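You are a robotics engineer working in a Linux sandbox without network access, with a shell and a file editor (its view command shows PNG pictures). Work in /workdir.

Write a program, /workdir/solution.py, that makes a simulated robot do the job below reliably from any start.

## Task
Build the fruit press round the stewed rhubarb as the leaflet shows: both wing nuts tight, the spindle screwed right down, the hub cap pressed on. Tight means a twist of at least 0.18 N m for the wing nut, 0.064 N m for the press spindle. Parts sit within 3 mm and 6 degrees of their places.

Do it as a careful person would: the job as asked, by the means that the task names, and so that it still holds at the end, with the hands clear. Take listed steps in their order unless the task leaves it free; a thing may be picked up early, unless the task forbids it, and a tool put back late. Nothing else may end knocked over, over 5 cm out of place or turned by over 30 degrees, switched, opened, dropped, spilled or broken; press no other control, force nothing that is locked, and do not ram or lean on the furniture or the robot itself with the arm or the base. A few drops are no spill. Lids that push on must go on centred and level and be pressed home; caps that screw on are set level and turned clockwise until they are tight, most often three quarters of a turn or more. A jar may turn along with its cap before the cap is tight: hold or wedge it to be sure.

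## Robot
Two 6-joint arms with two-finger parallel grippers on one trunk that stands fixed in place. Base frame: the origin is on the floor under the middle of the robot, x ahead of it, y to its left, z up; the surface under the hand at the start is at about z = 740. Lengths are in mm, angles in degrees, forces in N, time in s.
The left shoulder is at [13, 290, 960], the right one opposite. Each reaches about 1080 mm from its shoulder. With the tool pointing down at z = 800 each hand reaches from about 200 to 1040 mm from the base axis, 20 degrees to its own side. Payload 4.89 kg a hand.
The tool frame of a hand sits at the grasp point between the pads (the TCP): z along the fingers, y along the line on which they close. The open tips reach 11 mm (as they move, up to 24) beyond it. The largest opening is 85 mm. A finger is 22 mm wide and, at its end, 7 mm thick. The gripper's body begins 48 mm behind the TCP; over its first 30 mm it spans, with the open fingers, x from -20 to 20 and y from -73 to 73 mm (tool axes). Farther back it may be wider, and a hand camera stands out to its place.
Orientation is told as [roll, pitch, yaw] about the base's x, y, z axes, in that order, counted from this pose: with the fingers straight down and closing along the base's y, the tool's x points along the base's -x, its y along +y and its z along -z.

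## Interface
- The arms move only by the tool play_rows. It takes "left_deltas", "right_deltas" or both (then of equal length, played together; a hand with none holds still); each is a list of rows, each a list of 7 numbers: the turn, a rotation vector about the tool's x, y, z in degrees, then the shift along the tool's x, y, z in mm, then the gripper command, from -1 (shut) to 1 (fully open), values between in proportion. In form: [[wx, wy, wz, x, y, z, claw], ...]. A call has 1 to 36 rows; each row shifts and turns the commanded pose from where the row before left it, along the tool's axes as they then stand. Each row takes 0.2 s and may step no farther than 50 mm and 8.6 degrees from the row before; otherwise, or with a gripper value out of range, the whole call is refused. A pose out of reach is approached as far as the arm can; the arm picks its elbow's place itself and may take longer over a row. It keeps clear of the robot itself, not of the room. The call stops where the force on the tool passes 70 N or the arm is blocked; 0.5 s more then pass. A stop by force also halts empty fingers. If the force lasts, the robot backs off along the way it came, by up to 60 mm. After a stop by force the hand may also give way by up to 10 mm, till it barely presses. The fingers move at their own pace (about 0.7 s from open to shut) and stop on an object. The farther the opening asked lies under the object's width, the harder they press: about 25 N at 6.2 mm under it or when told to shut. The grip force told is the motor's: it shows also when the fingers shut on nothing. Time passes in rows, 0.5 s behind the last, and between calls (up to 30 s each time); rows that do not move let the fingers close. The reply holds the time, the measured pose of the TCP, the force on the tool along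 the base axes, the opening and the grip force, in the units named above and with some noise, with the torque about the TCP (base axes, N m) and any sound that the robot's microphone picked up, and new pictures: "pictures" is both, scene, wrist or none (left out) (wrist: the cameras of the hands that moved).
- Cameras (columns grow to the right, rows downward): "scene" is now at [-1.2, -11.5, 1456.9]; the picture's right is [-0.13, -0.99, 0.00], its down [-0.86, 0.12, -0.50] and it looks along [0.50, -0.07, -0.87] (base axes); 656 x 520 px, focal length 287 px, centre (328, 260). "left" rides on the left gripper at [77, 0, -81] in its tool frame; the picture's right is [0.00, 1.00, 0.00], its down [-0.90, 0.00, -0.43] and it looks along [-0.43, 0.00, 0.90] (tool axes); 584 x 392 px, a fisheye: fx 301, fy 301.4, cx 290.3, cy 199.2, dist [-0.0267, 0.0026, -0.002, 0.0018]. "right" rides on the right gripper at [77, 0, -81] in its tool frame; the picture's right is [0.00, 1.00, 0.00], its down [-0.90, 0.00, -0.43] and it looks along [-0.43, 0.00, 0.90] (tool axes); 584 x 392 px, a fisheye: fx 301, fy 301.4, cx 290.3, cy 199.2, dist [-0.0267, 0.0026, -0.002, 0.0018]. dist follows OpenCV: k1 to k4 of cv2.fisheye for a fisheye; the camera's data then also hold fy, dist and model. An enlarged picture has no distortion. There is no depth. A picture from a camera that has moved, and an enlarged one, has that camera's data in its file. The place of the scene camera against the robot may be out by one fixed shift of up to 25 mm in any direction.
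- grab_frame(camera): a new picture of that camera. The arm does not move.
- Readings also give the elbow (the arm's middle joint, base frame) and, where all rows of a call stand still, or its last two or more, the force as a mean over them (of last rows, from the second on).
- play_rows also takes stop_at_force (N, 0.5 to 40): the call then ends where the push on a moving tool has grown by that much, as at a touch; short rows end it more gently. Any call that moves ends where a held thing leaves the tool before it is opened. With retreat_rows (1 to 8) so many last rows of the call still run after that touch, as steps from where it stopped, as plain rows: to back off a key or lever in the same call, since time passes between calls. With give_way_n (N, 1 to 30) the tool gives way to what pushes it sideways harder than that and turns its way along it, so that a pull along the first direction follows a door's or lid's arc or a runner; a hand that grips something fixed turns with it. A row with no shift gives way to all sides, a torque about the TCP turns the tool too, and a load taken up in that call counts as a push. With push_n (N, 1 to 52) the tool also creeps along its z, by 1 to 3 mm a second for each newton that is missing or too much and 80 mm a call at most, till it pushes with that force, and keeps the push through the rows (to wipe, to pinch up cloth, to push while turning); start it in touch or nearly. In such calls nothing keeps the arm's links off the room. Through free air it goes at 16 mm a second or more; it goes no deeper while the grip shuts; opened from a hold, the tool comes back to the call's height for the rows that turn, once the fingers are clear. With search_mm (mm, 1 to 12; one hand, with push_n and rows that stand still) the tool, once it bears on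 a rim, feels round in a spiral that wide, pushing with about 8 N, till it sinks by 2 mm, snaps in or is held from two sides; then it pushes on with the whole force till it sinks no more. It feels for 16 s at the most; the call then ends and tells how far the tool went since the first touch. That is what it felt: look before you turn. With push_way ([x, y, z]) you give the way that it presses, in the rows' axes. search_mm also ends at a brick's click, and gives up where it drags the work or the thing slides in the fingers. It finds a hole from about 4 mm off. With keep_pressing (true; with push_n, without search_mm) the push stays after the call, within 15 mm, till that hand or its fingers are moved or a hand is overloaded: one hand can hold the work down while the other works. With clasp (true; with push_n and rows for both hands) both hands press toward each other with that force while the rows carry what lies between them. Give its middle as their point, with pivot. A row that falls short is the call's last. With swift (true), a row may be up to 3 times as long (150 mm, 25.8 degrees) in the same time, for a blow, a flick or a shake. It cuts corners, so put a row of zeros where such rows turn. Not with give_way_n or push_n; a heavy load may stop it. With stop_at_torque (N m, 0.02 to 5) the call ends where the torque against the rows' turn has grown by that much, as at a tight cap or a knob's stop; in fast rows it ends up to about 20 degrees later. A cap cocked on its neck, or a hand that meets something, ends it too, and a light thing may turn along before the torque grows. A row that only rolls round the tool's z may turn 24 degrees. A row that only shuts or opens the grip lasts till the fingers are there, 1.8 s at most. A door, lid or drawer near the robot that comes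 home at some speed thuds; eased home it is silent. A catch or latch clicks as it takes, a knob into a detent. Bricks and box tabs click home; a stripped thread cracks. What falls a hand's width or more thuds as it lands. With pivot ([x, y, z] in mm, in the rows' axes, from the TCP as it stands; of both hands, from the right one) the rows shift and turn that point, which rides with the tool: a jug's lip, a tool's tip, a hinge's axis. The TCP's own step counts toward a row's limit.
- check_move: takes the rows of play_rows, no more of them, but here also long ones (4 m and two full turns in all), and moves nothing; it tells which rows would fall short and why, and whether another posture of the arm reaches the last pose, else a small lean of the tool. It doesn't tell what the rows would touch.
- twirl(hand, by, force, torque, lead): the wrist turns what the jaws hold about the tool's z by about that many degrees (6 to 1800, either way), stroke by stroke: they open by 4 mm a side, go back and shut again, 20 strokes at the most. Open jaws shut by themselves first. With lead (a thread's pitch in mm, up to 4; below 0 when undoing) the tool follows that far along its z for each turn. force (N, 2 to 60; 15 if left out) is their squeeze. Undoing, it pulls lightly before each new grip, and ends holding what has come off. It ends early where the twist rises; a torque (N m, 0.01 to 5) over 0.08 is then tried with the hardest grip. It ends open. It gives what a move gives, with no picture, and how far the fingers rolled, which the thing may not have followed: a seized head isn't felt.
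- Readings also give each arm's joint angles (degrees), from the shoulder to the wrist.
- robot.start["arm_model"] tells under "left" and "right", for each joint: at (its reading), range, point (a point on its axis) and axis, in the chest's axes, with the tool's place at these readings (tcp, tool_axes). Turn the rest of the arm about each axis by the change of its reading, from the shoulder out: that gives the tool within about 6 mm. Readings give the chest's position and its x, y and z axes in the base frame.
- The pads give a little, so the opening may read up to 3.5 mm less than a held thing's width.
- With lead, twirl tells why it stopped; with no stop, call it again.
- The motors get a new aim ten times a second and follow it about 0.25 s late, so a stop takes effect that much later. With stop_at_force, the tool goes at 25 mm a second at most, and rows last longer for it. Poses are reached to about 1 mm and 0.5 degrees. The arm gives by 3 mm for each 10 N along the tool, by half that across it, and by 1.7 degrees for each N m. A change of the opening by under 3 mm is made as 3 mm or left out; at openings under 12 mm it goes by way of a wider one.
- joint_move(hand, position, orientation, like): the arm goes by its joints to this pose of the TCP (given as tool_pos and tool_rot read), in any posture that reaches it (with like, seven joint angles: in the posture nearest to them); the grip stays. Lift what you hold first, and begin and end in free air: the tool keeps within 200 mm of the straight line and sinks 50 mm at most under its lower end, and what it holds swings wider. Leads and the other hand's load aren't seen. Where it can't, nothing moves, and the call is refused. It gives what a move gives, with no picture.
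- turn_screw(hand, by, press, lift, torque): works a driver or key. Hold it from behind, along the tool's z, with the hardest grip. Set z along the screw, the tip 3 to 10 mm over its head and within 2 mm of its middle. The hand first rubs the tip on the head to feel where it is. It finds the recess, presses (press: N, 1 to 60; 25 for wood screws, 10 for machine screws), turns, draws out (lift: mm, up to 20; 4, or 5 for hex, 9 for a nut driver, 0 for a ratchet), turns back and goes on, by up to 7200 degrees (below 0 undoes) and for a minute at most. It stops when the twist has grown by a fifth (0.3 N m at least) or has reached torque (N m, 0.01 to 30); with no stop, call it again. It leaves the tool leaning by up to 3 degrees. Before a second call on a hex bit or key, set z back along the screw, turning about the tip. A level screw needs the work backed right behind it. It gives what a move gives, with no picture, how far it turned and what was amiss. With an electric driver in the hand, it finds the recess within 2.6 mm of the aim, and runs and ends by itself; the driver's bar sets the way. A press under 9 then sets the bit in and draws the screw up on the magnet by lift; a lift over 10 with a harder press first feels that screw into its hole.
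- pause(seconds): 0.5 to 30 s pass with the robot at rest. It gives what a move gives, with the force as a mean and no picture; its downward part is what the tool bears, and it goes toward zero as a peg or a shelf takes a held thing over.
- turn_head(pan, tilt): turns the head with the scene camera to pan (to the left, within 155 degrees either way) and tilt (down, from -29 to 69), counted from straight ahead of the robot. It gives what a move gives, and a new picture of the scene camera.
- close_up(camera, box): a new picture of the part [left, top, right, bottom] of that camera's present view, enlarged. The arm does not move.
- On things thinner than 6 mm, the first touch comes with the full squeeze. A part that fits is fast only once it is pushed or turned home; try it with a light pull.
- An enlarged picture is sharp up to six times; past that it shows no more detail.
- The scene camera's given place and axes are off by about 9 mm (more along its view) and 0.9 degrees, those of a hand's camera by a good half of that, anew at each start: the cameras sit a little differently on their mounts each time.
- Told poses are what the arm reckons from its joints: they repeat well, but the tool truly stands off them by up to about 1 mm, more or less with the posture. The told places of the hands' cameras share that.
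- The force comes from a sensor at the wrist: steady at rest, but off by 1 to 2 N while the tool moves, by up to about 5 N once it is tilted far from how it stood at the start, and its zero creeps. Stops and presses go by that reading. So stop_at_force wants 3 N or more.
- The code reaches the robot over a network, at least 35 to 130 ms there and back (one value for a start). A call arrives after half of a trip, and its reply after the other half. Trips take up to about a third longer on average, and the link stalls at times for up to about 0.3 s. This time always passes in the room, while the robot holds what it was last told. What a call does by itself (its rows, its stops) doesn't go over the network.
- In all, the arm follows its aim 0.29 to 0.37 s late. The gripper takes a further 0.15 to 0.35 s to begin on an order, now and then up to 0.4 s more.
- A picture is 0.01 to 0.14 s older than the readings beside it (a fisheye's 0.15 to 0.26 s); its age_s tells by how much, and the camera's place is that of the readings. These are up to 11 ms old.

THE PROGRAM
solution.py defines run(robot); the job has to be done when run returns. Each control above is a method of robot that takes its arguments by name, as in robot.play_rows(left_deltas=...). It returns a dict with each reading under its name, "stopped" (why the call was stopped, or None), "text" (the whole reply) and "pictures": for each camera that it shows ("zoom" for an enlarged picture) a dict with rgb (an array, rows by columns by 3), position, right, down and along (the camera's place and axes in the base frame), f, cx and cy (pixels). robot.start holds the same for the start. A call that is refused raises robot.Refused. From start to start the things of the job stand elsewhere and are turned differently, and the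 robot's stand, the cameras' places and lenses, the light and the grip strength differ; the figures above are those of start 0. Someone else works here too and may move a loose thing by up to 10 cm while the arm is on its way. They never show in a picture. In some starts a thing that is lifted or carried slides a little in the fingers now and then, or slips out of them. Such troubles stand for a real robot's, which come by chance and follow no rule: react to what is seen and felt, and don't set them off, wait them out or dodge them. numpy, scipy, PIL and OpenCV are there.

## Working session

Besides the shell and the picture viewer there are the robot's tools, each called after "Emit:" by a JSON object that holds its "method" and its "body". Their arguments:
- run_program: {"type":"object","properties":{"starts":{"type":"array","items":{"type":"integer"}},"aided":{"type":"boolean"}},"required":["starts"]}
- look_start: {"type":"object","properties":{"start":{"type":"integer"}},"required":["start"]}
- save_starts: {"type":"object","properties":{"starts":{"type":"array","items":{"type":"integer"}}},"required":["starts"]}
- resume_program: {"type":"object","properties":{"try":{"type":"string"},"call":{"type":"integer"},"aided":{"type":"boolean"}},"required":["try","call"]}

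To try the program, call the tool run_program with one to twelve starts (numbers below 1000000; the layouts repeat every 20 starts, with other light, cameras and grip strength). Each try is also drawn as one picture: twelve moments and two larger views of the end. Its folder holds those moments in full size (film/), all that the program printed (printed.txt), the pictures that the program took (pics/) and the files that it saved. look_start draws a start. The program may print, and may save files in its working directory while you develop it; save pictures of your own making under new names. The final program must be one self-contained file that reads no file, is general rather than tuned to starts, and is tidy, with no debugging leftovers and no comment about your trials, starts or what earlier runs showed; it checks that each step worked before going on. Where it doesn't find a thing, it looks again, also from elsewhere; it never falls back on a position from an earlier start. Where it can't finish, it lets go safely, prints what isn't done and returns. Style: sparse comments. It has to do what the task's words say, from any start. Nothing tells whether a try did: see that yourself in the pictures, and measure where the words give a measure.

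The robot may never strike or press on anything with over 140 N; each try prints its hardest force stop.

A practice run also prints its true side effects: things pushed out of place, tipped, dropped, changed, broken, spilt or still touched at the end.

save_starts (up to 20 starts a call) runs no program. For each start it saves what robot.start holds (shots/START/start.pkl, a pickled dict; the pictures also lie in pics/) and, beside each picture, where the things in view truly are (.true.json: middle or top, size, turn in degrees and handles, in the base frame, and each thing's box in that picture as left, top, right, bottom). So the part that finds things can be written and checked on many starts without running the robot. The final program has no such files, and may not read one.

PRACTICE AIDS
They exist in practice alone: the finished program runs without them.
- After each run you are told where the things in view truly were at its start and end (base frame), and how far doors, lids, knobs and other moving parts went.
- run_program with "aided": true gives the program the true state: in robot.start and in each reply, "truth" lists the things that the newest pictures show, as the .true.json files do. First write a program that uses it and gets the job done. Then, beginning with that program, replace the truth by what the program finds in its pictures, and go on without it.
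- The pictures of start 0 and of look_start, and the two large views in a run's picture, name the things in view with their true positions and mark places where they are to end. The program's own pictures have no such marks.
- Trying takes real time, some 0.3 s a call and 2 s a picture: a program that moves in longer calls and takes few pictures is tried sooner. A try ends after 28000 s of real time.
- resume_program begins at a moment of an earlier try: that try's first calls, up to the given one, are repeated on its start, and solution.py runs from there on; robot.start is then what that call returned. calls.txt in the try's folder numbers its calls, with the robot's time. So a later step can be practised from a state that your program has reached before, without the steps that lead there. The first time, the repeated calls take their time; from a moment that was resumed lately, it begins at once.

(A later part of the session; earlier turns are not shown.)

```bash
cd /workdir && cat src/50_arm.py; cat src/90_debug.py
```

```text
# ---------------------------------------------------------------- moving

OPEN_WIDE, SHUT = 85, 0
TRANSIT_GAP = 22


def rows_along(path, opening, step=48.0, turn=8.3):
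    """Rows that lead from the first of the poses through the others."""
    rows = []
    for A, B in zip(path, path[1:]):
        D = inv(A) @ B
        spin, shift = rotvec(D[:3, :3]), D[:3, 3]
        n = int(np.ceil(max(1, np.linalg.norm(shift) / step, np.linalg.norm(spin) / turn)))
        rows += [[*spin / n, *shift @ from_rotvec(spin * i / n) / n, claw(opening)] for i in range(n)]
    return rows


def claw(opening):
    return np.clip(opening / 42.5 - 1, -1, 1)


def by_joints(hand, A, B, step, turn):
    """Poses from A to B on the way that turns all joints evenly."""
    a, b = solve_arm(hand, np.array([A, B]))[0]
    n = 4
    for _ in range(2):
        path = [tool_pose(hand, a + (b - a) * i / n) for i in range(n + 1)]
        longest = np.max([apart(*leg) for leg in zip(path, path[1:])], 0)
        n = int(np.ceil(n * max(longest[0] / step, longest[1] / turn, 1e-3)))
    return [tool_pose(hand, a + (b - a) * i / n) for i in range(1, n + 1)]


def viewpoint(p, distance, yaw, tilt):
    """The tool's pose from which its camera looks at p, that many degrees from straight down."""
    R = rot('z', yaw) @ rot('y', angle_between(GAZE, UP) - tilt) @ DOWN
    return pose(p - R @ (distance * GAZE + LENS), R)


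class Arm:
    def __init__(self, robot, hand, bench):
        self.robot, self.hand, self.bench = robot, hand, bench
        self.snapped = False
        self.read(robot.start)
        self.aim, self.opening = self.tool, OPEN_WIDE
        self.mount = np.eye(4)
        self.camera = View(robot.start['pictures'][hand], self.tool, self.mount)
        self.base = None
        self.held = self.hold = self.width = None

    def read(self, reply):
        turn = Rotation.from_euler('xyz', reply[f'{self.hand}_tool_rot'], degrees=True)
        self.tool = pose(reply[f'{self.hand}_tool_pos'], turn.as_matrix() @ DOWN)
        self.gap = reply[f'{self.hand}_finger_gap']
        self.force = np.array(reply[f'{self.hand}_ft_force'])
        self.twist = -np.array(reply[f'{self.hand}_torque']) @ self.tool[:3, 2]
        self.snapped |= 'snap' in reply.get('text', '')

    def send(self, rows, **options):
        reply = self.robot.play_rows(**{f'{self.hand}_deltas': np.array(rows, float).tolist()}, **options)
        self.read(reply)
        return reply['stopped']

    def play(self, rows, **options):
        """Plays the rows and tells whether a stop that was asked for ended them."""
        for i in range(0, len(rows), 36):
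            stop = self.send(rows[i:i + 36], **options)
            if stop:
                if 'left the tool' in stop:
                    self.grip(self.opening)
                if options and 'limit' not in stop:
                    return True
                self.aim = self.tool
                raise Trouble(stop)
        return False

    def still(self, count):
        return [[0] * 6 + [claw(self.opening)]] * count

    def drive(self, rows, goal):
        """Plays rows that should end at the goal, and makes up for what they miss."""
        for _ in range(3):
            self.play(rows + self.still(2))
            distance, angle = apart(self.tool, goal)
            if distance < 2.5 and angle < 1.3:
                self.aim = goal
                return
            self.aim = self.tool
            if distance > 35 or angle > 10 or np.linalg.norm(self.force) > 15:
                break
            rows = rows_along([self.aim, goal], self.opening, 10)
        raise Trouble('the arm fell short')

    def glide(self, goal, step=14.0):
        self.drive(rows_along([self.aim, goal], self.opening, step), goal)

    def trim(self, goal):
        """A short move in free air that also takes out what the last one missed."""
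        self.aim = self.tool
        self.glide(goal)

    def touch(self, T, force, step=4.0):
        """Goes straight toward T until it bears on something; tells how far short it ended."""
        way = unit(T[:3, 3] - self.aim[:3, 3])
        stopped = self.play(rows_along([self.aim, T], self.opening, step), stop_at_force=force)
        short = (T[:3, 3] - self.tool[:3, 3]) @ way
        self.aim = shifted(T, -short * way) if stopped else T
        return short

    def grip(self, opening):
        """A light part that rattles between the pads halts the fingers, so they are told again."""
        self.opening = opening
        for _ in range(3):
            if not self.send(self.still(1)):
                break
            self.aim = self.tool

    def steady_twist(self, count):
        """The mean of that many readings of the clockwise torque that the tool exerts at rest."""
        total = 0
        for _ in range(count):
            self.read(self.robot.pause(seconds=0.5))
            total += self.twist
        return total / count

    def look(self, p, size):
        """An enlarged picture of a field that wide round the point p."""
        camera = self.camera
        camera.tool = self.tool
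        middle, half = camera.project(p), size * camera.scale(p) / 2
        frame = np.r_[np.maximum(middle - half, 0), np.minimum(middle + half, camera.size)]
        if np.any(frame[2:] - frame[:2] < 20):
            raise Trouble('the camera is turned away')
        picture = self.robot.close_up(camera=self.hand, box=frame.tolist())['pictures']['zoom']
        return View(picture, self.tool, self.mount, [(fingers(round(self.gap)), self.tool)])

    def gaps(self, T, opening, things):
        """The gap between the arm and the things at each of the tool's poses."""
        return clearance(*arm_spheres(self.hand, T, opening), things)

    def travel(self, T):
        """How far the joints are from each of the tool's poses."""
        q = solve_arm(self.hand, np.concatenate([self.aim[None], T]))[0]
        return np.abs(q[1:] - q[0]) @ (1, 1, 1, 0.7, 0.7, 0.4)

    def least_gap(self, path, opening):
        T = np.array(path)
        if not within_reach(self.hand, T, 3).all():
            return -np.inf
        things = self.bench.obstacles(self.held) + self.bench.floor
        gap = self.gaps(T, opening, things).min()
        return min(gap, clearance(spread(T @ self.hold, self.held.shape.cloud), 0, things).min()) if self.held else gap

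    def exits(self, T, opening):
        """Poses above or behind T that a straight move reaches without coming nearer to anything."""
        start = self.least_gap([T], opening)
        found = [(T, 0.0, start)]
        for way in [UP] if T[2, 2] < -0.98 else [UP, -T[:3, 2]]:
            for length in range(20, 341, 20):
                far = shifted(T, length * way)
                gap = self.least_gap([shifted(far, -10 * way), far], opening)
                if gap <= min(start - 1.5, 8):
                    break
                if gap > TRANSIT_GAP and (length <= 100 or length % 60 == 40):
                    found.append((far, length, gap))
        return found

    def routes(self, start, goal, opening):
        """Clear ways to the goal, the shortest first, as the poses where the sweep begins and ends."""
        pairs = itertools.product(self.exits(start, self.gap), self.exits(goal, opening))
        pairs = sorted(pairs, key=lambda p: p[0][1] + p[1][1] + 1.5 * apart(p[0][0], p[1][0])[0])
        for (A, _, first), (B, _, last) in pairs:
            distance, angle = apart(A, B)
            needed = min(first - 1.5, last - 1.5, TRANSIT_GAP) if distance + 3 * angle < 90 else TRANSIT_GAP
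            if min(first, last) > needed > 0 and all(
                    self.least_gap(by_joints(self.hand, A, B, *steps), width) > needed
                    for steps in ((70, 25), (14, 6)) for width in {self.gap, opening}):
                yield A, B

    def allows(self, path):
        rows = rows_along([self.aim, *path], self.opening, 1e4, 1e4)
        reply = self.robot.check_move(**{f'{self.hand}_deltas': np.array(rows, float).tolist()})
        return 'short' not in reply['text']

    def move(self, goal, opening=None, onward=(), pace=1.0):
        """Goes to the goal round what is known, provided that the onward poses can be reached from there."""
        width = opening or self.gap
        if self.least_gap([goal], width) < -1:
            return False
        self.back_out()
        if not any(self.routes(self.aim, goal, width)):
            for hub in self.hubs():
                if any(self.routes(hub, goal, width)) and self.sweep(hub, None, (), pace):
                    break
        return self.sweep(goal, opening, onward, pace)

    def back_out(self):
        """Feels its way out where the hand is hemmed in."""
        for way in -self.aim[:3, 2], UP, UP:
            if self.exits(self.aim, self.gap)[-1][2] <= TRANSIT_GAP:
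                self.aim = self.tool
                self.touch(shifted(self.aim, 40 * way), 10)

    def hubs(self):
        """High poses to go by where there is no direct way, the nearest first."""
        pan, *_, roll = solve_arm(self.hand, self.aim[None])[0][0]
        pans = sorted((-40, 0, 25, 45), key=lambda other: abs(other - pan))
        return [tool_pose(self.hand, (other, 2, 88, 90, 90, np.clip(roll, -160, 160))) for other in pans]

    def sweep(self, goal, opening, onward, pace):
        for A, B in itertools.islice(self.routes(self.aim, goal, opening or self.gap), 3):
            if self.allows([A, *by_joints(self.hand, A, B, 120, 30), goal, *onward]):
                rows = rows_along([self.aim, A, A], self.opening, 48 * pace)
                sweep = by_joints(self.hand, A, B, 44 * pace, 7.5 * pace)
                waits = max(0, 3 - len(sweep)) if opening not in (None, self.opening) else 0
                self.opening = opening or self.opening
                self.drive(rows + rows_along([A, *sweep], self.opening, 48 * pace) + self.still(waits), B)
                if B is not goal:
                    near = goal + (B - goal) * min(1, 45 / apart(B, goal)[0])
                    rows = rows_along([B, near], self.opening, 48 * pace)
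                    self.drive(rows + rows_along([near, goal], self.opening, 15), goal)
                return True
        return False

    def visit(self, p, distance, tilts, yaw=None, seen=None):
        """Brings the camera to look at p at one of the tilts, from a side where the thing seen is not hidden."""
        choices = list(itertools.product((0, 40, 90), range(-180, 180, 15), range(len(tilts))))
        T = np.array([viewpoint(p, distance + more, side, tilts[k]) for more, side, k in choices])
        cost = self.travel(T) + [2.5 * more + 80 * k + 3 * abs(0 if yaw is None else wrap(side - yaw))
                                 for more, side, k in choices]
        usable = np.flatnonzero(within_reach(self.hand, T))
        usable = usable[self.gaps(T[usable], OPEN_WIDE, self.bench.obstacles() + self.bench.floor) > TRANSIT_GAP + 2]
        usable = usable[np.argsort(cost[usable])][:40]
        if seen:
            points = apply(seen.T, seen.shape.corners[::3] + 0.5 * UP)
            for i in usable:
                hidden = [other.shape.hides(apply(inv(other.T), points), apply(inv(other.T) @ T[i], LENS))
                          for other in self.bench.others(seen)]
                cost[i] += 500 * np.any(hidden, 0).mean()
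        if not any(self.move(T[i], OPEN_WIDE) for i in usable[np.argsort(cost[usable])][:8]):
            raise Trouble('there is no place to look from')

    def park(self):
        s = SIDE[self.hand]
        home = pose((380, 700 * s, 1100), rot('z', 45 * s) @ DOWN)
        if apart(self.aim, home)[0] > 10 and not self.move(home):
            raise Trouble(f'the {self.hand} arm has no way out')


# ---------------------------------------------------------------- DEBUG (development builds only)
import time, pickle, traceback, base64, os
np.set_printoptions(precision=1, suppress=True, linewidth=200)
LOG = open('log.txt', 'w')
DBG = dict(t=0, calls=0, job=None, shots=[], t0=time.time())
def log(*a): print('%7.1f %4d' % (DBG['t'], DBG['calls']), *a, file=LOG, flush=True)
def ps(T):
    return '%s tilt %.1f yaw %.1f' % (T[:3, 3], tilt_of(T), yaw_of(T))
class Spy:
    def __init__(s, robot): s.r = robot; s.start = robot.start; s.Refused = robot.Refused
    def __getattr__(s, name):
        f = getattr(s.r, name)
        def call(**kw):
            r = f(**kw); DBG['calls'] += 1; DBG['t'] = r.get('time', DBG['t']) or DBG['t']; DBG['reply'] = r
            if name == 'check_move' and 'short' in r['text']: log('   check:', r['text'][:200])
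            if name in ('play_rows', 'pause'):
                h = DBG['job'].arm.hand if name == 'pause' else [k for k in kw if k.endswith('_deltas')][0][:-7]
                opts = {k: v for k, v in kw.items() if not k.endswith('_deltas')}
                extra = [l[:220] for l in r['text'].split('\n') if l.strip() and not l.startswith(('time', 'left_', 'right_', 'chest', 'head pan', 'left joints', 'right joints', 'stops so far'))]
                if opts or r['stopped'] or extra or VERBOSE:
                    log('     .', h[0], len(kw.get(h + '_deltas', [])), opts, r[h + '_tool_pos'], r[h + '_tool_rot'], 'F', r[h + '_ft_force'], 'T', r[h + '_torque'], 'gap', r[h + '_finger_gap'], r[h + '_gripper_force'], ('STOP ' + r['stopped'][:150]) if r['stopped'] else '', [e for e in extra if not (r['stopped'] and r['stopped'][:30] in e)] or '')
            return r
        return call
VERBOSE = True
def wrap_method(cls, name, before=None, after=None):
    f = getattr(cls, name)
    def g(self, *a, **k):
        c = before(self, *a, **k) if before else None
        try: r = f(self, *a, **k)
        except Trouble as e:
            if not getattr(e, 'logged', 0): log('TROUBLE in', name, ':', e); e.logged = 1
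            raise
        if after: after(self, r, c, *a, **k)
        return r
    setattr(cls, name, g)
def draw(view, items, tag):
    im = view.rgb[..., ::-1].copy()
    for shape, T in items:
        for u in view.outline(shape, T)[1]: cv2.circle(im, (int(round(u[0] * 8)), int(round(u[1] * 8))), 6, (0, 255, 0), -1, cv2.LINE_AA, 3)
    cv2.putText(im, '%d %s' % (view.call, tag), (4, 18), 0, .6, (0, 255, 255), 2)
    cv2.imwrite('o%04d_%s.jpg' % (view.call, tag.split()[0]), im, [cv2.IMWRITE_JPEG_QUALITY, 85])
def keep(self, view, c, *a, **k):
    view.call = DBG['calls']; DBG['shots'].append(view); DBG['shots'] = DBG['shots'][-8:]
    job = DBG['job']
    pickle.dump(dict(rgb=view.rgb, tool=view.tool, mount=view.mount.copy(), in_tool=view.in_tool, f=view.f, centre=view.centre, gap=self.gap, hand=self.hand, hold=self.hold if self.held else None,
                     held=self.held and self.held.kind.name, things=[(t.kind.name, t.T, t.fitted) for t in self.bench.things], mat=self.bench.mat.T, base=self.base, done=job.done), open('v%04d.pkl' % view.call, 'wb')) if SAVE_VIEWS else None
SAVE_VIEWS = True
wrap_method(Arm, 'look', after=keep)
wrap_method(Bench, 'identify', after=lambda s, r, c, *a: DBG.update(share=r[0]))
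wrap_method(Arm, 'hubs', lambda s: log('- HUBS'))
def after_inspect(self, ok, T0, thing):
    share = DBG['share']
    log('inspect', thing.kind.name, '%.2f' % share, ps(thing.T), 'moved %.1f %.1f' % apart(T0, thing.T), 'miss %.1f %.1f %.1f' % STEPS[self.done].miss(thing.T, self.arm.base), 'roll %.0f' % np.degrees(np.arcsin(thing.T[2, 0])))
    for v in DBG['shots'][-2:]: draw(v, [(thing.shape, thing.T)], 'inspect %.2f' % share)
wrap_method(Job, 'inspect', lambda s, t: t.T, after_inspect)
_ll = Job.last_look
def last_look(self, thing):
    T0 = thing.T
    try: _ll(self, thing)
    finally:
        v = DBG['shots'][-1]; sh = support([v], thing.shape, thing.T); log('last look %.2f' % sh, ps(thing.T), 'moved %.1f %.1f' % apart(T0, thing.T)); draw(v, [(thing.shape, thing.T)], 'last %.2f' % sh)
Job.last_look = last_look
def after_hold(self, r, H0):
    a = self.arm; v = DBG['shots'][-1]; sh = support([v], a.held.shape, a.tool @ a.hold); m = a.held.shape.middle
    log('hold %.2f' % sh, 'shift', apply(a.hold, m) - apply(H0, m), 'turn', rotvec(a.hold[:3, :3] @ H0[:3, :3].T), 'gap', a.gap); draw(v, [(a.held.shape, a.tool @ a.hold)], 'hold %.2f' % sh)
wrap_method(Job, 'check_hold', lambda s: s.arm.hold, after_hold)
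def after_survey(self, r, c):
    for t in self.bench.things:
        if not t.fitted: log('  found', t.kind.name, t.middle, 'tilt %.0f yaw %.0f' % (tilt_of(t.T), yaw_of(t.T)))
    for v in among(DBG['shots'][-6:], []): draw(v, [(t.shape, t.T) for t in self.bench.things + [self.bench.mat]], 'survey')
wrap_method(Job, 'survey', lambda s: log('SURVEY'), after_survey)
def after_cal(self, r, c, arm):
    log('calibrated', arm.hand, ps(arm.base), 'mount', apply(arm.mount, LENS) - LENS, rotvec(arm.mount[:3, :3]), ['%.2f' % support([v], BASE.shape, arm.base) for v in DBG['shots'][-5:]])
    for v in DBG['shots'][-5:]: draw(v, [(BASE.shape, arm.base)], 'cal')
wrap_method(Job, 'calibrate_camera', after=after_cal)
def state(job):
    ts = lambda L: [(t.kind.name, t.T, t.fitted) for t in L]
    return dict(things=ts(job.bench.things), room=[t.T for t in job.bench.room], mat=job.bench.mat.T, done=job.done, hand=job.arm.hand, surveys=job.surveys,
                arms={h: (a.mount, a.base, a.aim, a.opening, a.camera.in_tool, a.camera.f, a.camera.centre, a.camera.dist) for h, a in job.arms.items()})
def before_step(self, step):
    log('=== STEP', self.done, step.kind.name, 'wall %.0f cpu %.0f' % (time.time() - DBG['t0'], time.process_time()))
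    pickle.dump(dict(state(self), calls=DBG['calls']), open('state%02d.pkl' % self.done, 'wb'))
    if self.done >= STOP_AT: raise SystemExit
wrap_method(Job, 'fit_part', before_step)
wrap_method(Job, 'press_level', after=lambda s, r, c, t: r and log('- pressed level', ps(t.T), 'roll %.0f' % np.degrees(np.arcsin(t.T[2, 0]))))
for n in ('nudge', 'pick', 'put', 'lower', 'start_thread', 'take_for_turning', 'screw_down', 'tighten', 'press_home', 'recover', 'set_down'):
    wrap_method(Job, n, lambda s, *a, n=n, **k: log('-', n, s.arm.hand))
_plans = plans
def plans(arms, thing, step, ranks):
    for arm, g in _plans(arms, thing, step, ranks):
        log('plan', arm.hand, 'pinch', g.pinch.middle, 'facing', g.facing, 'lean', g.lean, 'depth', g.depth, 'aside', g.aside, thing.kind.name, ps(g.at(thing.T))); yield arm, g
STOP_AT = 99
RESUME = None
_Job_init = Job.__init__
def job_init(self, robot):
    DBG['job'] = self
    if RESUME: robot.start = dict(robot.start, pictures={h: robot.r.grab_frame(camera=h)['pictures'][h] for h in SIDE})
    _Job_init(self, robot)
    if not RESUME: return
    S = pickle.loads(base64.b64decode(RESUME)); b = self.bench; kinds = {k.name: k for k in [*KIT, BASE]}; DBG['calls'] = S['calls'] + 2
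    for name, T, fitted in S['things']: b.things.append(Thing(kinds[name], T)); b.things[-1].fitted = fitted
    self.furnish(b.things.pop(0).T, S['mat'], S['room'][1]); b.things.insert(0, b.things.pop()); b.unseen = []
    self.done, self.arm, self.surveys = S['done'], self.arms[S['hand']], S['surveys']
    for h, (m, base, aim, op, it, f, c, d) in S['arms'].items():
        a = self.arms[h]; a.mount[:] = m; a.base, a.aim, a.opening = base, aim, op
    self.build = self.assemble
Job.__init__ = job_init
_run = run
def run(robot):
    try: _run(Spy(robot))
    except SystemExit: pass
    except Exception: log(traceback.format_exc()); print(traceback.format_exc()[-600:])
    log('END done', DBG['job'].done, 'wall %.0f cpu %.0f' % (time.time() - DBG['t0'], time.process_time()))
_fit_part = Job.fit_part
def fit_part(self, step):
    try: _fit_part(self, step)
    except Trouble as e:
        if step.kind is not NUT or self.arm.held: raise
        log('SKIPPED', e); print('skipped', step.kind.name, e)
Job.fit_part = fit_part
```

```bash
cd /workdir && cat src/30_vision.py src/35_detect.py
```

```text
# ---------------------------------------------------------------- seeing

class View:
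    """A picture, with the (shape, pose) pairs that may hide things in it. The mount applies on every use."""

    def __init__(self, picture, tool, mount, gripper=()):
        self.rgb = picture['rgb']
        self.image = cv2.GaussianBlur(self.rgb.astype(np.float32), (0, 0), 0.9)
        self.tool, self.mount, self.gripper, self.blockers = tool, mount, list(gripper), []
        u, _, vt = np.linalg.svd(np.c_[picture['right'], picture['down'], picture['along']])
        self.in_tool = inv(tool) @ pose(picture['position'], u @ vt)
        self.f = np.array([picture['f'], picture.get('fy', picture['f'])])
        self.centre = np.array([picture['cx'], picture['cy']]) - 0.5
        self.dist = picture['dist'] if picture.get('model') == 'fisheye' else None
        self.size = np.array(self.rgb.shape[1::-1])
        self.charts = {}

    @property
    def frame(self):
        return self.tool @ self.mount @ self.in_tool

    @property
    def eye(self):
        return self.frame[:3, 3]

    def project(self, P):
        c = apply(inv(self.frame), P)
        if self.dist is None:
            return self.centre + self.f * c[..., :2] / c[..., 2:].clip(1e-3)
        r = np.linalg.norm(c[..., :2], axis=-1, keepdims=True).clip(1e-9)
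        theta = np.arctan2(r, c[..., 2:])
        bent = theta * (1 + sum(k * theta ** (2 * i + 2) for i, k in enumerate(self.dist)))
        return self.centre + self.f * c[..., :2] / r * bent

    def scale(self, p):
        """Pixels to a millimetre at the point p."""
        return self.f[0] / np.linalg.norm(p - self.eye)

    def shows(self, P, margin=3):
        uv = self.project(P)
        seen = np.all((uv > margin) & (uv < self.size - 1 - margin), 1)
        for shape, T in self.gripper + self.blockers:
            back = inv(T)
            seen[seen] = ~shape.hides(apply(back, P[seen]), apply(back, self.eye))
        return seen

    def sample(self, uv, image=None):
        uv = np.asarray(uv, np.float32)
        grid = uv if uv.ndim == 3 else uv[None]
        image = self.image if image is None else image
        out = cv2.remap(image, grid[..., 0], grid[..., 1], cv2.INTER_LINEAR, borderMode=cv2.BORDER_REPLICATE)
        return out if uv.ndim == 3 else out[0]

    def outline(self, shape, T):
        """Visible edge points, their pixels, normals, and the pixels moved along these for each mm."""
        P, tangent = shape.edges(apply(inv(T), self.eye))
        P, tangent = apply(T, P), tangent @ T[:3, :3].T
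        uv = self.project(P)
        slope = np.stack([self.project(P + 0.1 * e) - uv for e in np.eye(3)], -1) / 0.1
        along = np.einsum('nij,nj->ni', slope, tangent)
        keep = self.shows(P) & (np.linalg.norm(along, axis=1) > 0.25 * self.scale(T[:3, 3]))
        normal = unit(along[keep][:, ::-1] * [1, -1])
        return P[keep], uv[keep], normal, slope[keep]

    def edge_offsets(self, uv, normal, reach):
        """How far along each normal the likeliest edge lies, and how clear it is (0 to 1)."""
        step = max(1.0, reach / 10)
        n = int(np.ceil(reach / step)) + 2
        s = np.arange(-n, n + 1) * step
        along = normal[:, ::-1] * [1, -1]
        line = uv[:, None] + s[None, :, None] * normal[:, None]
        profile = np.mean([self.sample(line + k * along[:, None]) for k in (-3, -1.5, 0, 1.5, 3)], 0)
        level = profile.mean(2)
        rise = np.linalg.norm(profile[:, 2:] - profile[:, :-2], axis=2) / (level[:, 1:-1] + 40)
        left, mid, right = rise[:, :-2], rise[:, 1:-1], rise[:, 2:]
        clear = ((mid - 0.025) / (mid + 0.06)).clip(0) * (mid >= left) * (mid > right)
        best = np.argmax(clear * np.exp(-0.5 * (s[2:-2] / (0.7 * reach)) ** 2), 1)
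        i = np.arange(len(uv))
        a, b, c = left[i, best], mid[i, best], right[i, best]
        between = (0.5 * (a - c) / np.minimum(a - 2 * b + c, -1e-9)).clip(-0.5, 0.5)
        return s[2:-2][best] + step * between, clear[i, best]

    def edges_met(self, shape, T, shifts, blur):
        """For each shift and outline point, how strong an edge runs there (0 to 1); blur in mm."""
        sigma = max(1.0, round(2 * blur * self.scale(T[:3, 3])) / 2)
        if sigma not in self.charts:
            image = cv2.GaussianBlur(self.image, (0, 0), sigma)
            gain = sigma / (image.mean(2, keepdims=True) + 40) / 8
            gx, gy = cv2.Sobel(image, -1, 1, 0) * gain, cv2.Sobel(image, -1, 0, 1) * gain
            self.charts[sigma] = np.dstack([(gx * gx).sum(2), 2 * (gx * gy).sum(2), (gy * gy).sum(2)])
        _, uv, normal, slope = (a[::len(a) // 200 + 1] for a in self.outline(shape, T))
        if len(uv) == 0:
            return np.zeros((len(shifts), 0))
        t = self.sample(uv + (slope @ shifts.T).transpose(2, 0, 1), self.charts[sigma])
        nx, ny = normal.T.astype(np.float32)
        across = t[..., 0] * nx * nx + t[..., 1] * nx * ny + t[..., 2] * ny * ny
        strength = np.sqrt((2.5 * across - 1.5 * (t[..., 0] + t[..., 2])).clip(0))
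        return strength / (strength + 0.04)


def among(views, things):
    for view in views:
        view.blockers = [(thing.shape, thing.T) for thing in things]
    return views


def nudged(T, d, centre):
    """T shifted by d[:3] and turned by d[3:] (radians) about a centre."""
    R = from_rotvec(np.degrees(d[3:]))
    return pose(centre + d[:3] + R @ (T[:3, 3] - centre), R @ T[:3, :3])


def edge_terms(view, shape, T, reach):
    """Edge points, mm of edge shift for each mm of their motion, the shifts seen, and weights."""
    P, uv, normal, slope = view.outline(shape, T)
    if len(P) == 0:
        return np.zeros((0, 3)), np.zeros((0, 3)), np.zeros(0), np.zeros(0)
    scale = view.scale(apply(T, shape.middle))
    offset, clear = view.edge_offsets(uv, normal, max(2.0, reach * scale))
    return P, np.einsum('ni,nij->nj', normal, slope) / scale, offset / scale, clear


def robust_step(J, miss, weight, stiffness, strain, reach):
    """Least squares with Cauchy weights, under springs that are already strained."""
    d = np.zeros(J.shape[1])
    for k in range(5):
        width = reach * (0.6, 0.4, 0.3, 0.25, 0.25)[k]
        w = weight / (1 + ((miss - J @ d) / width) ** 2)
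        d = np.linalg.solve(J.T @ (J * w[:, None]) + stiffness, J.T @ (w * miss) - stiffness @ strain)
    return d


def fit(views, shape, T, slack, reaches=(2.5, 1.6, 1.0, 0.7), axes=np.eye(3), anchor=None):
    """Refines a pose on the edges: (support, pose). slack: the shifts (mm) and turns it may take on the axes."""
    anchor = T if anchor is None else anchor
    frame = np.kron(np.eye(2), axes)
    stiffness = frame @ np.diag(np.r_[slack[:3], np.radians(slack[3:])] ** -2.0) @ frame.T
    for reach in reaches:
        centre = apply(T, shape.middle)
        P, pull, miss, weight = map(np.concatenate, zip(*[edge_terms(v, shape, T, reach) for v in views]))
        strain = np.r_[centre - apply(anchor, shape.middle), np.radians(rotvec(T[:3, :3] @ anchor[:3, :3].T))]
        J = np.c_[pull, np.cross(P - centre, pull)]
        T = nudged(T, robust_step(J, miss, weight, stiffness, strain, reach), centre)
    return support(views, shape, T), T


def best_of(scored):
    return max(scored, key=lambda pair: pair[0])


def borne_out(views, shape, T):
    """For each visible edge point, how well the pictures bear it out (0 to 1)."""
    hits = []
    for view in views:
        near = max(0.5, 1.0 / view.scale(T[:3, 3]))
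        _, _, miss, clear = edge_terms(view, shape, T, near * 1.3)
        hits.append((np.abs(miss) < near) * (clear * 3).clip(0, 1))
    return np.concatenate(hits)


def support(views, shape, T):
    hits = borne_out(views, shape, T)
    return hits.sum() / max(len(hits), 25)


def exposure(views, shape, T):
    """The share of the shape that nothing else hides."""
    return np.mean([view.shows(apply(T, shape.cloud)) for view in views])


def search(views, shape, poses, shifts, blur):
    """Each of the poses under the best of the shifts (rows of mm), by the edges met: (score, pose), best first."""
    found = []
    for T in poses:
        met = np.hstack([view.edges_met(shape, T, shifts, blur) for view in views])
        if met.shape[1] >= 10:
            score = met.mean(1)
            found.append((score.max(), shifted(T, shifts[score.argmax()])))
    return sorted(found, key=lambda f: -f[0])


def grid(reach, step, a=(1, 0, 0), b=(0, 1, 0)):
    s = np.arange(-reach, reach + 1e-6, step)
    return np.array([i * np.asarray(a, float) + j * np.asarray(b, float) for i in s for j in s])


def calibrate(mount, sights, reaches, height_slack):
    """Fits a camera's mount, in place, together with the level things [shape, pose, views] it saw."""
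    n = len(sights)
    slack = np.r_[np.tile([50, 50, height_slack, 0.002, 0.002, 1], n), [6, 6, 6], [0.012] * 3]
    for reach in reaches:
        rows = []
        for i, (shape, T, views) in enumerate(sights):
            for view in views:
                P, pull, miss, weight = edge_terms(view, shape, T, reach)
                J = np.zeros((len(P), 6 * n + 6))
                J[:, 6 * i:6 * i + 6] = np.c_[pull, np.cross(P - T[:3, 3], pull)]
                local, lever = pull @ view.tool[:3, :3], apply(inv(view.tool), P) - LENS
                J[:, -6:] = -np.c_[local, np.cross(lever, local)]
                rows.append((J, miss, weight))
        strain = np.zeros(6 * n + 6)
        strain[-6:] = np.r_[apply(mount, LENS) - LENS, np.radians(rotvec(mount[:3, :3]))]
        for i, (_, T, _) in enumerate(sights):
            strain[6 * i + 3:6 * i + 6] = np.cross(UP, T[:3, 2])
        d = robust_step(*map(np.concatenate, zip(*rows)), np.diag(slack ** -2.0), strain, reach)
        mount[:] = nudged(mount, d[-6:], LENS)
        for i, sight in enumerate(sights):
            sight[1] = nudged(sight[1], d[6 * i:6 * i + 6], sight[1][:3, 3])


MAT_COLOUR = np.array([83.0, 98.0, 120.0])
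OPEN = (-999, 999)
COLOURS = {
    'red': ((-20, 11), (0.45, 2), (30, 999)), 'brown': ((5, 27), (0.22, 0.7), (30, 150)),
    'wood': ((21, 39), (0.35, 2), (70, 999)), 'warm': ((-25, 39), (0.25, 2), (30, 999)),
    'gold': ((37, 80), (0.2, 2), (30, 999)), 'blue': ((-170, -120), (0.18, 2), (30, 999)),
    'black': (OPEN, (-1, 0.27), (-99, 120)), 'grey': (OPEN, (-1, 0.19), (55, 999)),
    'mirror': (OPEN, (-1, 0.3), (45, 999))}


def band(x, low, high, soft):
    return (np.minimum(x - low, high - x) / soft + 0.5).clip(0, 1)


def colour_map(view, colour):
    """How well each pixel has that colour, with the blue mat as the white balance."""
    image = view.image
    blue = image[(image[..., 2] > 1.2 * image[..., 0]) & (image[..., 2] > 35)]
    reference = np.median(blue, 0) if len(blue) > 0.03 * image[..., 0].size else MAT_COLOUR
    h, s, v = cv2.split(cv2.cvtColor((image * MAT_COLOUR / reference).astype(np.float32), cv2.COLOR_RGB2HSV))
    hue, saturation, value = COLOURS[colour]
    match = band(wrap(h), *hue, 6) * band(s, *saturation, 0.1) * band(v, *value, 24)
    if colour == 'gold':
        match = np.maximum(match, band(image[..., 1], 232, 999, 20))
    if colour in ('mirror', 'black'):
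        width = int((40 if colour == 'mirror' else 60) * view.scale(view.eye * [1, 1, 0] + TABLE_HEIGHT * UP)) * 2 + 1
        surround = cv2.medianBlur(view.rgb, min(width, 255)).astype(np.float32)
        change = np.log((image + 10) / (surround + 10))
        if colour == 'mirror':
            match *= (5 * np.ptp(change, axis=2) + 2 * np.abs(change.mean(2)) - 0.3).clip(0, 1)
        else:
            match *= (-4 * change[..., 2] - 0.3).clip(0, 1)
    return match.astype(np.float32)


def template(kind, R, cell):
    """A kernel that weighs the part's outline from above against a strip round it."""
    n = int(kind.shape.reach / cell) + 5
    x, y = np.mgrid[-n:n + 1, -n:n + 1] * cell
    P = np.c_[x.ravel(), y.ravel(), np.full(x.size, -kind.shape.reach)] @ R + kind.shape.middle
    inside = kind.shape.hides(P, kind.shape.middle + 1e4 * R[2]).reshape(x.shape).astype(np.uint8)
    strip = cv2.dilate(inside, np.ones((9, 9))) - cv2.dilate(inside, np.ones((3, 3)))
    return (inside / inside.sum() - strip / strip.sum()).astype(np.float32)


def blobs(views, kind, rest, low, high, z, prior=lambda P: 1):
    """Places between low and high where the colour has the part's outline, best first: (score, orientation, xy)."""
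    cell = max(2.0, kind.shape.reach / 35)
    x, y = np.mgrid[low[0]:high[0]:cell, low[1]:high[1]:cell]
    P = np.c_[x.ravel(), y.ravel(), np.full(x.size, z)]
    total, weight = np.zeros(len(P)), np.full(len(P), 1e-6)
    for view in views:
        seen = cv2.erode(view.shows(P).reshape(x.shape).astype(np.uint8), np.ones((3, 3))).ravel() > 0
        if seen.any():
            steep = unit(view.eye - P[seen])[:, 2] ** 6
            uv = view.project(P).reshape(*x.shape, 2)
            if kind.colour not in view.charts:
                view.charts[kind.colour] = colour_map(view, kind.colour)
            total[seen] += steep * view.sample(uv, view.charts[kind.colour]).ravel()[seen]
            weight[seen] += steep
    chart = (prior(P) * total / weight).reshape(x.shape).astype(np.float32)
    turns = kind.turns(rest, min(20, 600 / kind.shape.reach))
    scores = np.array([cv2.filter2D(chart, -1, template(kind, R, cell)) for R in turns])
    best = scores.max(0)
    while best.max() > 0.12:
        i = np.unravel_index(best.argmax(), best.shape)
        yield best[i], turns[scores[:, i[0], i[1]].argmax()], np.array([x[i], y[i]])
        best[np.hypot(x - x[i], y - y[i]) < max(12, 0.5 * kind.shape.reach)] = 0


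def sharpest(views, p):
    """The views that show the point, the steepest and nearest first."""
    return sorted((v for v in views if v.shows(p[None], 10)[0]),
                  key=lambda v: -v.scale(p) * unit(v.eye - p)[2] ** 2)


def settle(views, kind, T, reach, turn):
    """Searches round a rough pose on the edges, then fits it: pairs (support, pose)."""
    shape, middle = kind.shape, apply(T, kind.shape.middle)
    views = (sharpest(views, middle) or views)[:3]
    if tilt_of(T) < 20 and (kind.period <= 60 or kind is NUT):
        turn = kind.period / 2
    yaws = np.arange(-turn, turn + 1, min(4.0, 150 / shape.reach))
    poses = [turned(T, a, middle) for a in yaws]
    starts = search(views, shape, poses, grid(reach, reach / 8), reach / 12)[:1]
    if starts and len(views) > 1:
        layers = np.vstack([grid(reach, reach / 8) + rise * UP for rise in (-9, -4.5, 4.5, 9)])
        starts += search(views, shape, [starts[0][1]], layers, reach / 12)
    return [fit(views, shape, T, np.array([3, 3, 3, 3, 3, 4.0]), (3, 2, 1.5, 1))
            for score, T in starts if score > 0.9 * starts[0][0]]
```

```bash
cd /workdir && cp -r src src_020 && cat src/10_geometry.py | sed -n 1,260p; cat ed.py; cat t_insp.py
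```

```text
"""Builds the fruit press of the leaflet with two arms and their hand cameras."""
import collections
import functools
import itertools

import cv2
import numpy as np
from scipy.spatial.transform import Rotation

X, Y, UP = np.eye(3)
DOWN = np.diag([-1.0, 1.0, -1.0])


# ---------------------------------------------------------------- geometry

def rot(axis, degrees):
    axis = np.eye(3)['xyz'.index(axis)] if isinstance(axis, str) else unit(axis)
    x, y, z = axis
    k = np.array([[0, -z, y], [z, 0, -x], [-y, x, 0]])
    a = np.radians(degrees)
    return np.eye(3) + np.sin(a) * k + (1 - np.cos(a)) * k @ k


def unit(v):
    v = np.asarray(v, float)
    return v / np.maximum(np.linalg.norm(v, axis=-1, keepdims=True), 1e-12)


def pose(p=(0, 0, 0), R=None):
    T = np.eye(4)
    T[:3, 3] = p
    if R is not None:
        T[:3, :3] = R
    return T


def flat(x, y, z, yaw=0.0):
    return pose((x, y, z), rot('z', yaw))


def inv(T):
    return pose(-T[:3, :3].T @ T[:3, 3], T[:3, :3].T)


def apply(T, P):
    return np.asarray(P, float) @ T[:3, :3].T + T[:3, 3]


def spread(T, P):
    """The points as each of the poses (n, 4, 4) carries them."""
    return P @ T[:, :3, :3].transpose(0, 2, 1) + T[:, None, :3, 3]


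def shifted(T, d):
    T = np.array(T, float)
    T[..., :3, 3] += d
    return T


def backed(T, distance):
    return T @ pose((0, 0, -distance))


def apart(A, B):
    """The distance and the angle between two poses."""
    cosine = (np.trace(A[:3, :3].T @ B[:3, :3]) - 1) / 2
    return np.linalg.norm(A[:3, 3] - B[:3, 3]), np.degrees(np.arccos(np.clip(cosine, -1, 1)))


def turned(T, degrees, centre, axis='z'):
    R = rot(axis, degrees)
    return pose(centre + R @ (T[:3, 3] - centre), R @ T[:3, :3])


def rotvec(R):
    return Rotation.from_matrix(R).as_rotvec(degrees=True)


def from_rotvec(v):
    return rot(v, np.linalg.norm(v)) if np.any(v) else np.eye(3)


def angle_between(a, b):
    return np.degrees(np.arccos(np.clip(unit(a) @ unit(b), -1, 1)))


def wrap(a, period=360.0):
    return (a + period / 2) % period - period / 2


def heading(v):
    return np.degrees(np.arctan2(v[1], v[0]))


def yaw_of(T):
    return heading(T[:3, 0])


def tilt_of(T):
    return angle_between(T[:3, 2], UP)


def lies(T):
    return T[2, 2] < 0.9


def line_samples(a, b, spacing):
    length = np.linalg.norm(b - a)
    n = max(1, int(round(length / spacing)))
    inset = min(0.3, 1.0 / length)
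    s = inset + (1 - 2 * inset) * (np.arange(n) + 0.5) / n
    return a + s[:, None] * (b - a), np.tile((b - a) / length, (n, 1))


class Prism:
    """A convex polygon (anticlockwise, in x and y) drawn out from z0 to z1."""

    def __init__(self, polygon, z0, z1, at=None, drawn=True):
        at = np.eye(4) if at is None else at
        polygon = np.asarray(polygon, float)
        n = len(polygon)
        self.corners = apply(at, np.vstack([np.c_[polygon, np.full(n, z)] for z in (z0, z1)]))
        side = np.roll(polygon, -1, 0) - polygon
        normals = np.vstack([unit(np.c_[side[:, 1], -side[:, 0], np.zeros(n)]), -UP, UP])
        self.normals = normals @ at[:3, :3].T
        self.offsets = np.sum(self.normals * self.corners[list(range(n)) + [0, n]], 1)
        self.lines = [line for i in range(n) for line in (
            (i, (i + 1) % n, i, n), (n + i, n + (i + 1) % n, i, n + 1), (i, n + i, i, (i - 1) % n))]
        self.drawn = drawn

    def distance(self, P):
        return (P @ self.normals.T - self.offsets).max(-1)

    def crossed(self, P, eye):
        height = P @ self.normals.T - self.offsets + 0.2
        rate = (eye - P) @ self.normals.T
        t = -height / np.where(np.abs(rate) < 1e-9, 1e-9, rate)
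        return np.where(rate < 0, t, 0).max(1).clip(0) < np.where(rate >= 0, t, 1).min(1).clip(None, 1)

    def edges(self, eye, spacing):
        facing = self.normals @ eye > self.offsets
        for a, b, f, g in self.lines:
            sharp = self.normals[f] @ self.normals[g] < 0.5
            if facing[f] != facing[g] or (facing[f] and sharp):
                yield line_samples(self.corners[a], self.corners[b], spacing)


def box(x, y, z0, z1, at=None, drawn=True):
    return Prism([(x[0], y[0]), (x[1], y[0]), (x[1], y[1]), (x[0], y[1])], z0, z1, at, drawn)


class Tube:
    """A cylinder along z, with or without a bore; marks are further (radius, z) circles on it."""

    def __init__(self, radius, z0, z1, bore=0.0, xy=(0, 0), marks=(), drawn=True):
        self.radius, self.bore, self.z0, self.z1 = radius, bore, z0, z1
        self.origin = np.array([*xy, 0.0])
        self.circles = [(r, z) for r in (radius, bore) if r for z in (z0, z1)] + list(marks)
        a = np.arange(16) * np.pi / 8
        ring = radius * np.c_[np.cos(a), np.sin(a)]
        self.corners = np.vstack([np.c_[ring, np.full(16, z)] for z in (z0, z1)]) + self.origin
        self.drawn = drawn

    def distance(self, P):
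        r = np.linalg.norm((P - self.origin)[..., :2], axis=-1)
        across = np.maximum(r - self.radius, self.bore - r if self.bore else -np.inf)
        along = np.maximum(self.z0 - P[..., 2], P[..., 2] - self.z1)
        return np.hypot(across.clip(0), along.clip(0)) + np.maximum(across, along).clip(None, 0)

    def crossed(self, P, eye):
        ray, P = eye - P, P - self.origin
        a = np.sum(ray[:, :2] ** 2, 1) + 1e-9
        b = np.sum(ray[:, :2] * P[:, :2], 1) / a

        def within(radius):
            half = np.sqrt((b * b - (np.sum(P[:, :2] ** 2, 1) - radius ** 2) / a).clip(0))
            return -b - half, -b + half

        rise = np.where(np.abs(ray[:, 2]) < 1e-9, 1e-9, ray[:, 2])
        ends = np.sort([(self.z0 + 0.2 - P[:, 2]) / rise, (self.z1 - 0.2 - P[:, 2]) / rise], 0)
        enter, leave = within(self.radius - 0.2)
        enter, leave = np.maximum(enter, ends[0]).clip(0), np.minimum(leave, ends[1]).clip(None, 1)
        if not self.bore:
            return enter < leave
        hollow = within(self.bore + 0.2)
        return (enter < leave) & ((enter < hollow[0]) | (leave > hollow[1]))

    def edges(self, eye, spacing):
        for radius, z in self.circles:
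            yield circle_samples(self.origin + z * UP, radius, spacing)
        eye = eye - self.origin
        reach = np.hypot(eye[0], eye[1])
        if reach > self.radius + 1 and self.z1 - self.z0 > 3:
            for sign in (-1, 1):
                a = np.arctan2(eye[1], eye[0]) + sign * np.arccos(self.radius / reach)
                foot = self.origin + self.radius * np.array([np.cos(a), np.sin(a), 0])
                yield line_samples(foot + self.z0 * UP, foot + self.z1 * UP, spacing)


class Ring(Tube):
    """A torus round z."""

    def __init__(self, radius, z, girth):
        super().__init__(radius + 0.7 * girth, z - 0.7 * girth, z + 0.7 * girth, radius - 0.7 * girth)
        self.core, self.girth = (z * UP, radius), girth
        self.corners = Tube(radius + girth, max(0, z - girth), z + girth).corners

    def edges(self, eye, spacing):
        P, tangent = circle_samples(*self.core, spacing)
        aside = self.girth * unit(np.cross(tangent, eye - P))
        return [(P + aside, tangent), (P - aside, tangent)]


def circle_samples(centre, radius, spacing):
    n = max(16, int(2 * np.pi * radius / spacing))
    a = 2 * np.pi * np.arange(n) / n
    c, s, o = np.cos(a), np.sin(a), np.zeros(n)
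    return centre + radius * np.c_[c, s, o], np.c_[-s, c, o]


class Shape:
    """Solids, and circles (x, y, z, radius) that show on them."""

    def __init__(self, solids, circles=(), spacing=1.5):
        self.solids, self.circles, self.spacing = solids, circles, spacing
        self.corners = np.vstack([s.corners for s in solids])
        self.middle = (self.corners.min(0) + self.corners.max(0)) / 2
        self.reach = np.linalg.norm(self.corners - self.middle, axis=1).max()

    def filling(self, step):
        spans = [np.arange(a + step / 2, b, step) for a, b in zip(self.corners.min(0), self.corners.max(0))]
        P = np.stack(np.meshgrid(*spans), -1).reshape(-1, 3)
        return P[self.distance(P) < 0] if len(P) else P

    def cloud(self):
        return np.vstack([self.corners, self.filling(max(4.0, self.reach / 10))])

    def inside(self):
        return self.filling(max(1.5, self.reach / 25))

    def distance(self, P):
        return np.min([s.distance(P) for s in self.solids], 0)

    def hides(self, P, eye):
        ray = unit(eye - P)
        near = np.linalg.norm(np.cross(self.middle - P, ray), axis=1) < self.reach
        hidden = np.zeros(len(P), bool)
        if near.any():
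            hidden[near] = np.any([s.crossed(P[near], eye) for s in self.solids], 0)
        return hidden

    def edges(self, eye):
        """Points and tangents of the edges that an eye sees."""
        found = [e for s in self.solids if s.drawn for e in s.edges(eye, self.spacing)]
        found += [circle_samples(np.array(c[:3], float), c[3], self.spacing) for c in self.circles]
        P, tangent = np.vstack([e[0] for e in found]), np.vstack([e[1] for e in found])
        seen = ~self.hides(P, eye)
        return P[seen], tangent[seen]
def sub(f,a,b):
    import glob; f=glob.glob('/workdir/src/%s*.py'%f)[0]
    s=open(f).read(); assert s.count(a)==1,(f,a[:60],s.count(a)); open(f,'w').write(s.replace(a,b))
def between(f,a,b,new):
    """replace from the start of a up to (not including) b"""
    import glob; f=glob.glob('/workdir/src/%s*.py'%f)[0]
    s=open(f).read(); assert s.count(a)==1,(f,a[:60],s.count(a)); i=s.index(a); j=s.index(b,i+len(a)) if b else len(s); open(f,'w').write(s[:i]+new+s[j:])
"""t_insp.py RUNGLOB kindword... : replay the inspections with the present code"""
from t_survey import *
import re
for d in sorted(glob.glob('runs/%s'%sys.argv[1])):
    S=pickle.load(open(d+'/state00.pkl','rb')); files=sorted(glob.glob(d+'/v*.pkl'))
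    for line in open(d+'/log.txt'):
        m=re.match(r'\s*[\d.]+\s+(\d+) inspect (.*?) (-?\d\.\d\d) \[(.*?)\] tilt ([\d.]+) yaw (-?[\d.]+) moved ([\d.]+) ([\d.]+)',line)
        if not m or m[2].split()[-1] not in sys.argv[2:]: continue
        c=int(m[1]); kind=KINDS[m[2]]; i=files.index(d+'/v%04d.pkl'%c)
        if 'bad' in sys.argv and float(m[3])>0.8: continue
        views=[load_view(f) for f in files[i-1:i+1]]; v=views[0]; b=bench_of(S); b.unseen=[]; b.mat.T=v.d['mat']; b.things=[]
        for n,T,fitted in v.d['things']: b.things.append(Thing(KINDS[n],T)); b.things[-1].fitted=fitted
        b.base=b.things[0]
        thing=min(b.all_of(kind),key=lambda t:np.linalg.norm(v.project(t.middle)-v.size/2))
        t0=time.time(); share,T=b.identify(among(views,b.others(thing)),thing)
        old=np.array(m[4].split(),float); dp=np.linalg.norm(T[:3,3]-old)
        diff=dp>1.5 or abs(share-float(m[3]))>0.05
        if diff or share<0.8 or 'all' in sys.argv:
            print(d[-2:],c,kind.name,'old',m[3],old,'t',m[5],'y',m[6],'| new %.2f'%share,T[:3,3].round(1),'t %.0f y %.0f'%(tilt_of(T),yaw_of(T)),'DIFF' if diff else '','%.1fs'%(time.time()-t0),flush=True)
            if 'draw' in sys.argv: sheet([overlay(x,[(kind.shape,T)]) for x in views],'pics/i%s_%d.png'%(d[-2:],c),2,300)
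```

```bash
cd /workdir && python3 t_nuts.py 020 2>&1 | cut -c1-260 | head -70
```

```text
120 
     # (t90 r-17) LEV (t90 r17) P17./l0/d1.3/a0 low g26.0/1.4 (t1 r-0 m10) P17./l0/d8/a0 (t1 r-0) NUDGE (t0 r-0) P17./l0/d8/a0 low g42.0/30.2 
     # (t1 r-0) P17./l0/d8/a0 low g42.0/29.4
123 
     # (t90 r-16) LEV (t90 r12) P17./l0/d1.3/a0 !fingers missed the (t90 r18) LEV (t90 r16) P17./l0/d1.3/a0 P9./l0/d6/a-2 P17./l0/d1.3/a0 low g17.6/38.1 (t90 r17 m1) LEV (t90 r17) P17./l0/d1.3/a0 low g19.2/0.2 (t0 r-0 m24) P17./l0/d8/a0 low g42.0/36.9 
     # (t89 r12) LEV (t90 r16) P17./l0/d1.3/a0 low g7.2/1.7 (t2 r2 m39) P17./l0/d8/a0 low g42.0/36.2
125 
     # (t89 r-14) LEV (t90 r15) P17./l0/d1.3/a0 !fingers missed the (t0 r-0) P17./l0/d8/a0 low g42.0/39.5 
     # (t91 r-17) LEV (t89 r14) NUDGE (t89 r16) LEV (t89 r13) NUDGE (t89 r16) LEV (t89 r13) NUDGE (t89 r16) LEV (t89 r-17) NUDGE (t90 r-18) LEV (t89 r14) NUDGE (t89 r16) LEV (t90 r-17) NUDGE (t90 r-17) LEV (t90 r-17) NUDGE (t90 r-18) LEV (t89 r14) NUDGE (t89 r
126 
     # (t89 r17) LEV (t90 r16) P17./l0/d1.3/a0 low g29.6/0.0 (t0 r0 m4) P17./l0/d8/a0 low g42.0/39.4 
     # (t90 r-1) P17./l0/d6/a0 P9./l0/d6/a0 P17./l0/d6/a0 low g16.4/33.2 (t91 r-17 m3) LEV (t88 r13) P17./l0/d2/a0 !fingers missed the (t89 r16) LEV (t90 r-17) P17./l0/d1.3/a0 low g39.9/35.5 (t1 r1 m4) P17./l0/d8/a0 !held thing left th (t94 r0 LOST) (t90 r16) 
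127 
     # (t91 r12) LEV (t87 r12) P17./l0/d2/a0 !fingers missed the (t123 r-0) P17./l0/d2/a-2 low g41.9/37.1 (t90 r16 m4) LEV (t90 r16) P17./l0/d1.3/a0 low g0.0/27.3 !part slipped out (t0 r-0 m59) P17./l0/d8/a0 low g41.9/37.4 
     # (t91 r-0) P17./l0/d6/a0 P9./l12/d5/a2 P17./l0/d6/a0 low g18.0/39.1 (t90 r-17 m2) LEV (t91 r-17) P17./l0/d1.3/a0 low g9.3/34.5 (t1 r-1 m32) P17./l0/d8/a0 low g41.9/37.2
128 
     # (t89 r16) LEV (t89 r-13) P17./l0/d1.3/a0 low g27.5/0.9 (t0 r-0 m4) P17./l0/d8/a0 low g42.0/19.9 
     # (t91 r-1) P17./l0/d6/a0 P9./l0/d6/a0 P17./l0/d6/a0 low g16.5/20.5 (t90 r-17 m2) LEV (t90 r-15) P17./l0/d1.3/a0 low g15.9/22.3 (t1 r-0 m2) P17./l0/d8/a0 low g42.0/20.5
129 
     # (t0 r0) P17./l0/d8/a0 low g42.0/30.0 
     # (t90 r2) P17./l0/d6/a0 P9./l0/d6/a0 P17./l0/d6/a0 low g16.8/27.9 (t90 r17 m2) LEV (t90 r-16) P17./l0/d1.3/a0 low g19.6/0.1 (t1 r-0 m16) P17./l0/d8/a0 low g42.0/29.9
133 
     # (t91 r-13) LEV (t90 r-13) P17./l0/d1.3/a0 low g29.7/0.0 (t1 r0 m4) P17./l0/d8/a0 low g41.9/28.3 
     # (t90 r-16) LEV (t90 r17) P17./l0/d1.3/a0 low g3.6/23.4 (t1 r-0 m20) P17./l0/d8/a0 low g41.6/26.6
134 
     # (t90 r18) LEV (t89 r-17) P17./l0/d1.3/a0 low g10.4/30.0 (t90 r-18 m33) LEV (t89 r-14) P17./l0/d1.3/a0 !fingers missed the (t1 r1) P17./l0/d4/a0 low g41.2/29.9 
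     # (t127 r-0) P17./l0/d3/a-4 low g41.9/30.4 (t90 r18 m3) LEV (t89 r17) P17./l0/d1.3/a0 low g3.6/26.7 (t1 r-0 m20) P17./l0/d8/a0 low g41.9/30.0
135 
137 
     # (t90 r-17) P17./l0/d1.3/a0 P9./l0/d6/a2 P17./l0/d1.3/a0 low g17.6/40.8 (t90 r-17 m1) LEV (t90 r-17) P17./l0/d1.3/a0 !held thing left th (t90 r14) LEV (t90 r-17) P17./l0/d1.3/a0 low g0.0/32.5 !part slipped out (t123 r0 m49) P17./l0/d2/a0 low g42.0/39.2 (
     # (t123 r0) P17./l0/d2/a0 low g42.0/39.3 (t89 r16 m2) LEV (t89 r17) P17./l0/d1.3/a0 !held thing left th (t88 r16) LEV (t90 r16) P17./l0/d1.3/a0 P9./l0/d6/a0 P17./l0/d1.3/a0 low g16.8/41.0 (t90 r15 m2) LEV (t89 r-16) P17./l0/d1.3/a0 low g29.2/0.0 (t2 r-1 m
138 
     # (t91 r17) LEV (t90 r-17) P17./l0/d1.3/a0 low g16.0/1.8 (t1 r1 m39) P17./l0/d8/a0 low g42.2/37.2 
     # (t90 r16) LEV (t90 r-17) P17./l0/d1.3/a0 low g25.1/1.6 (t26 r-8 m0 LOST) (t123 r1) P17./l0/d2/a0 low g42.2/37.3 (t89 r13 m2) LEV (t90 r-17) P17./l0/d1.3/a0 low g16.0/1.2 (t26 r-7 m0 LOST) (t91 r12) LEV (t90 r14) P17./l0/d1.3/a0 !fingers missed the (t5 r
```

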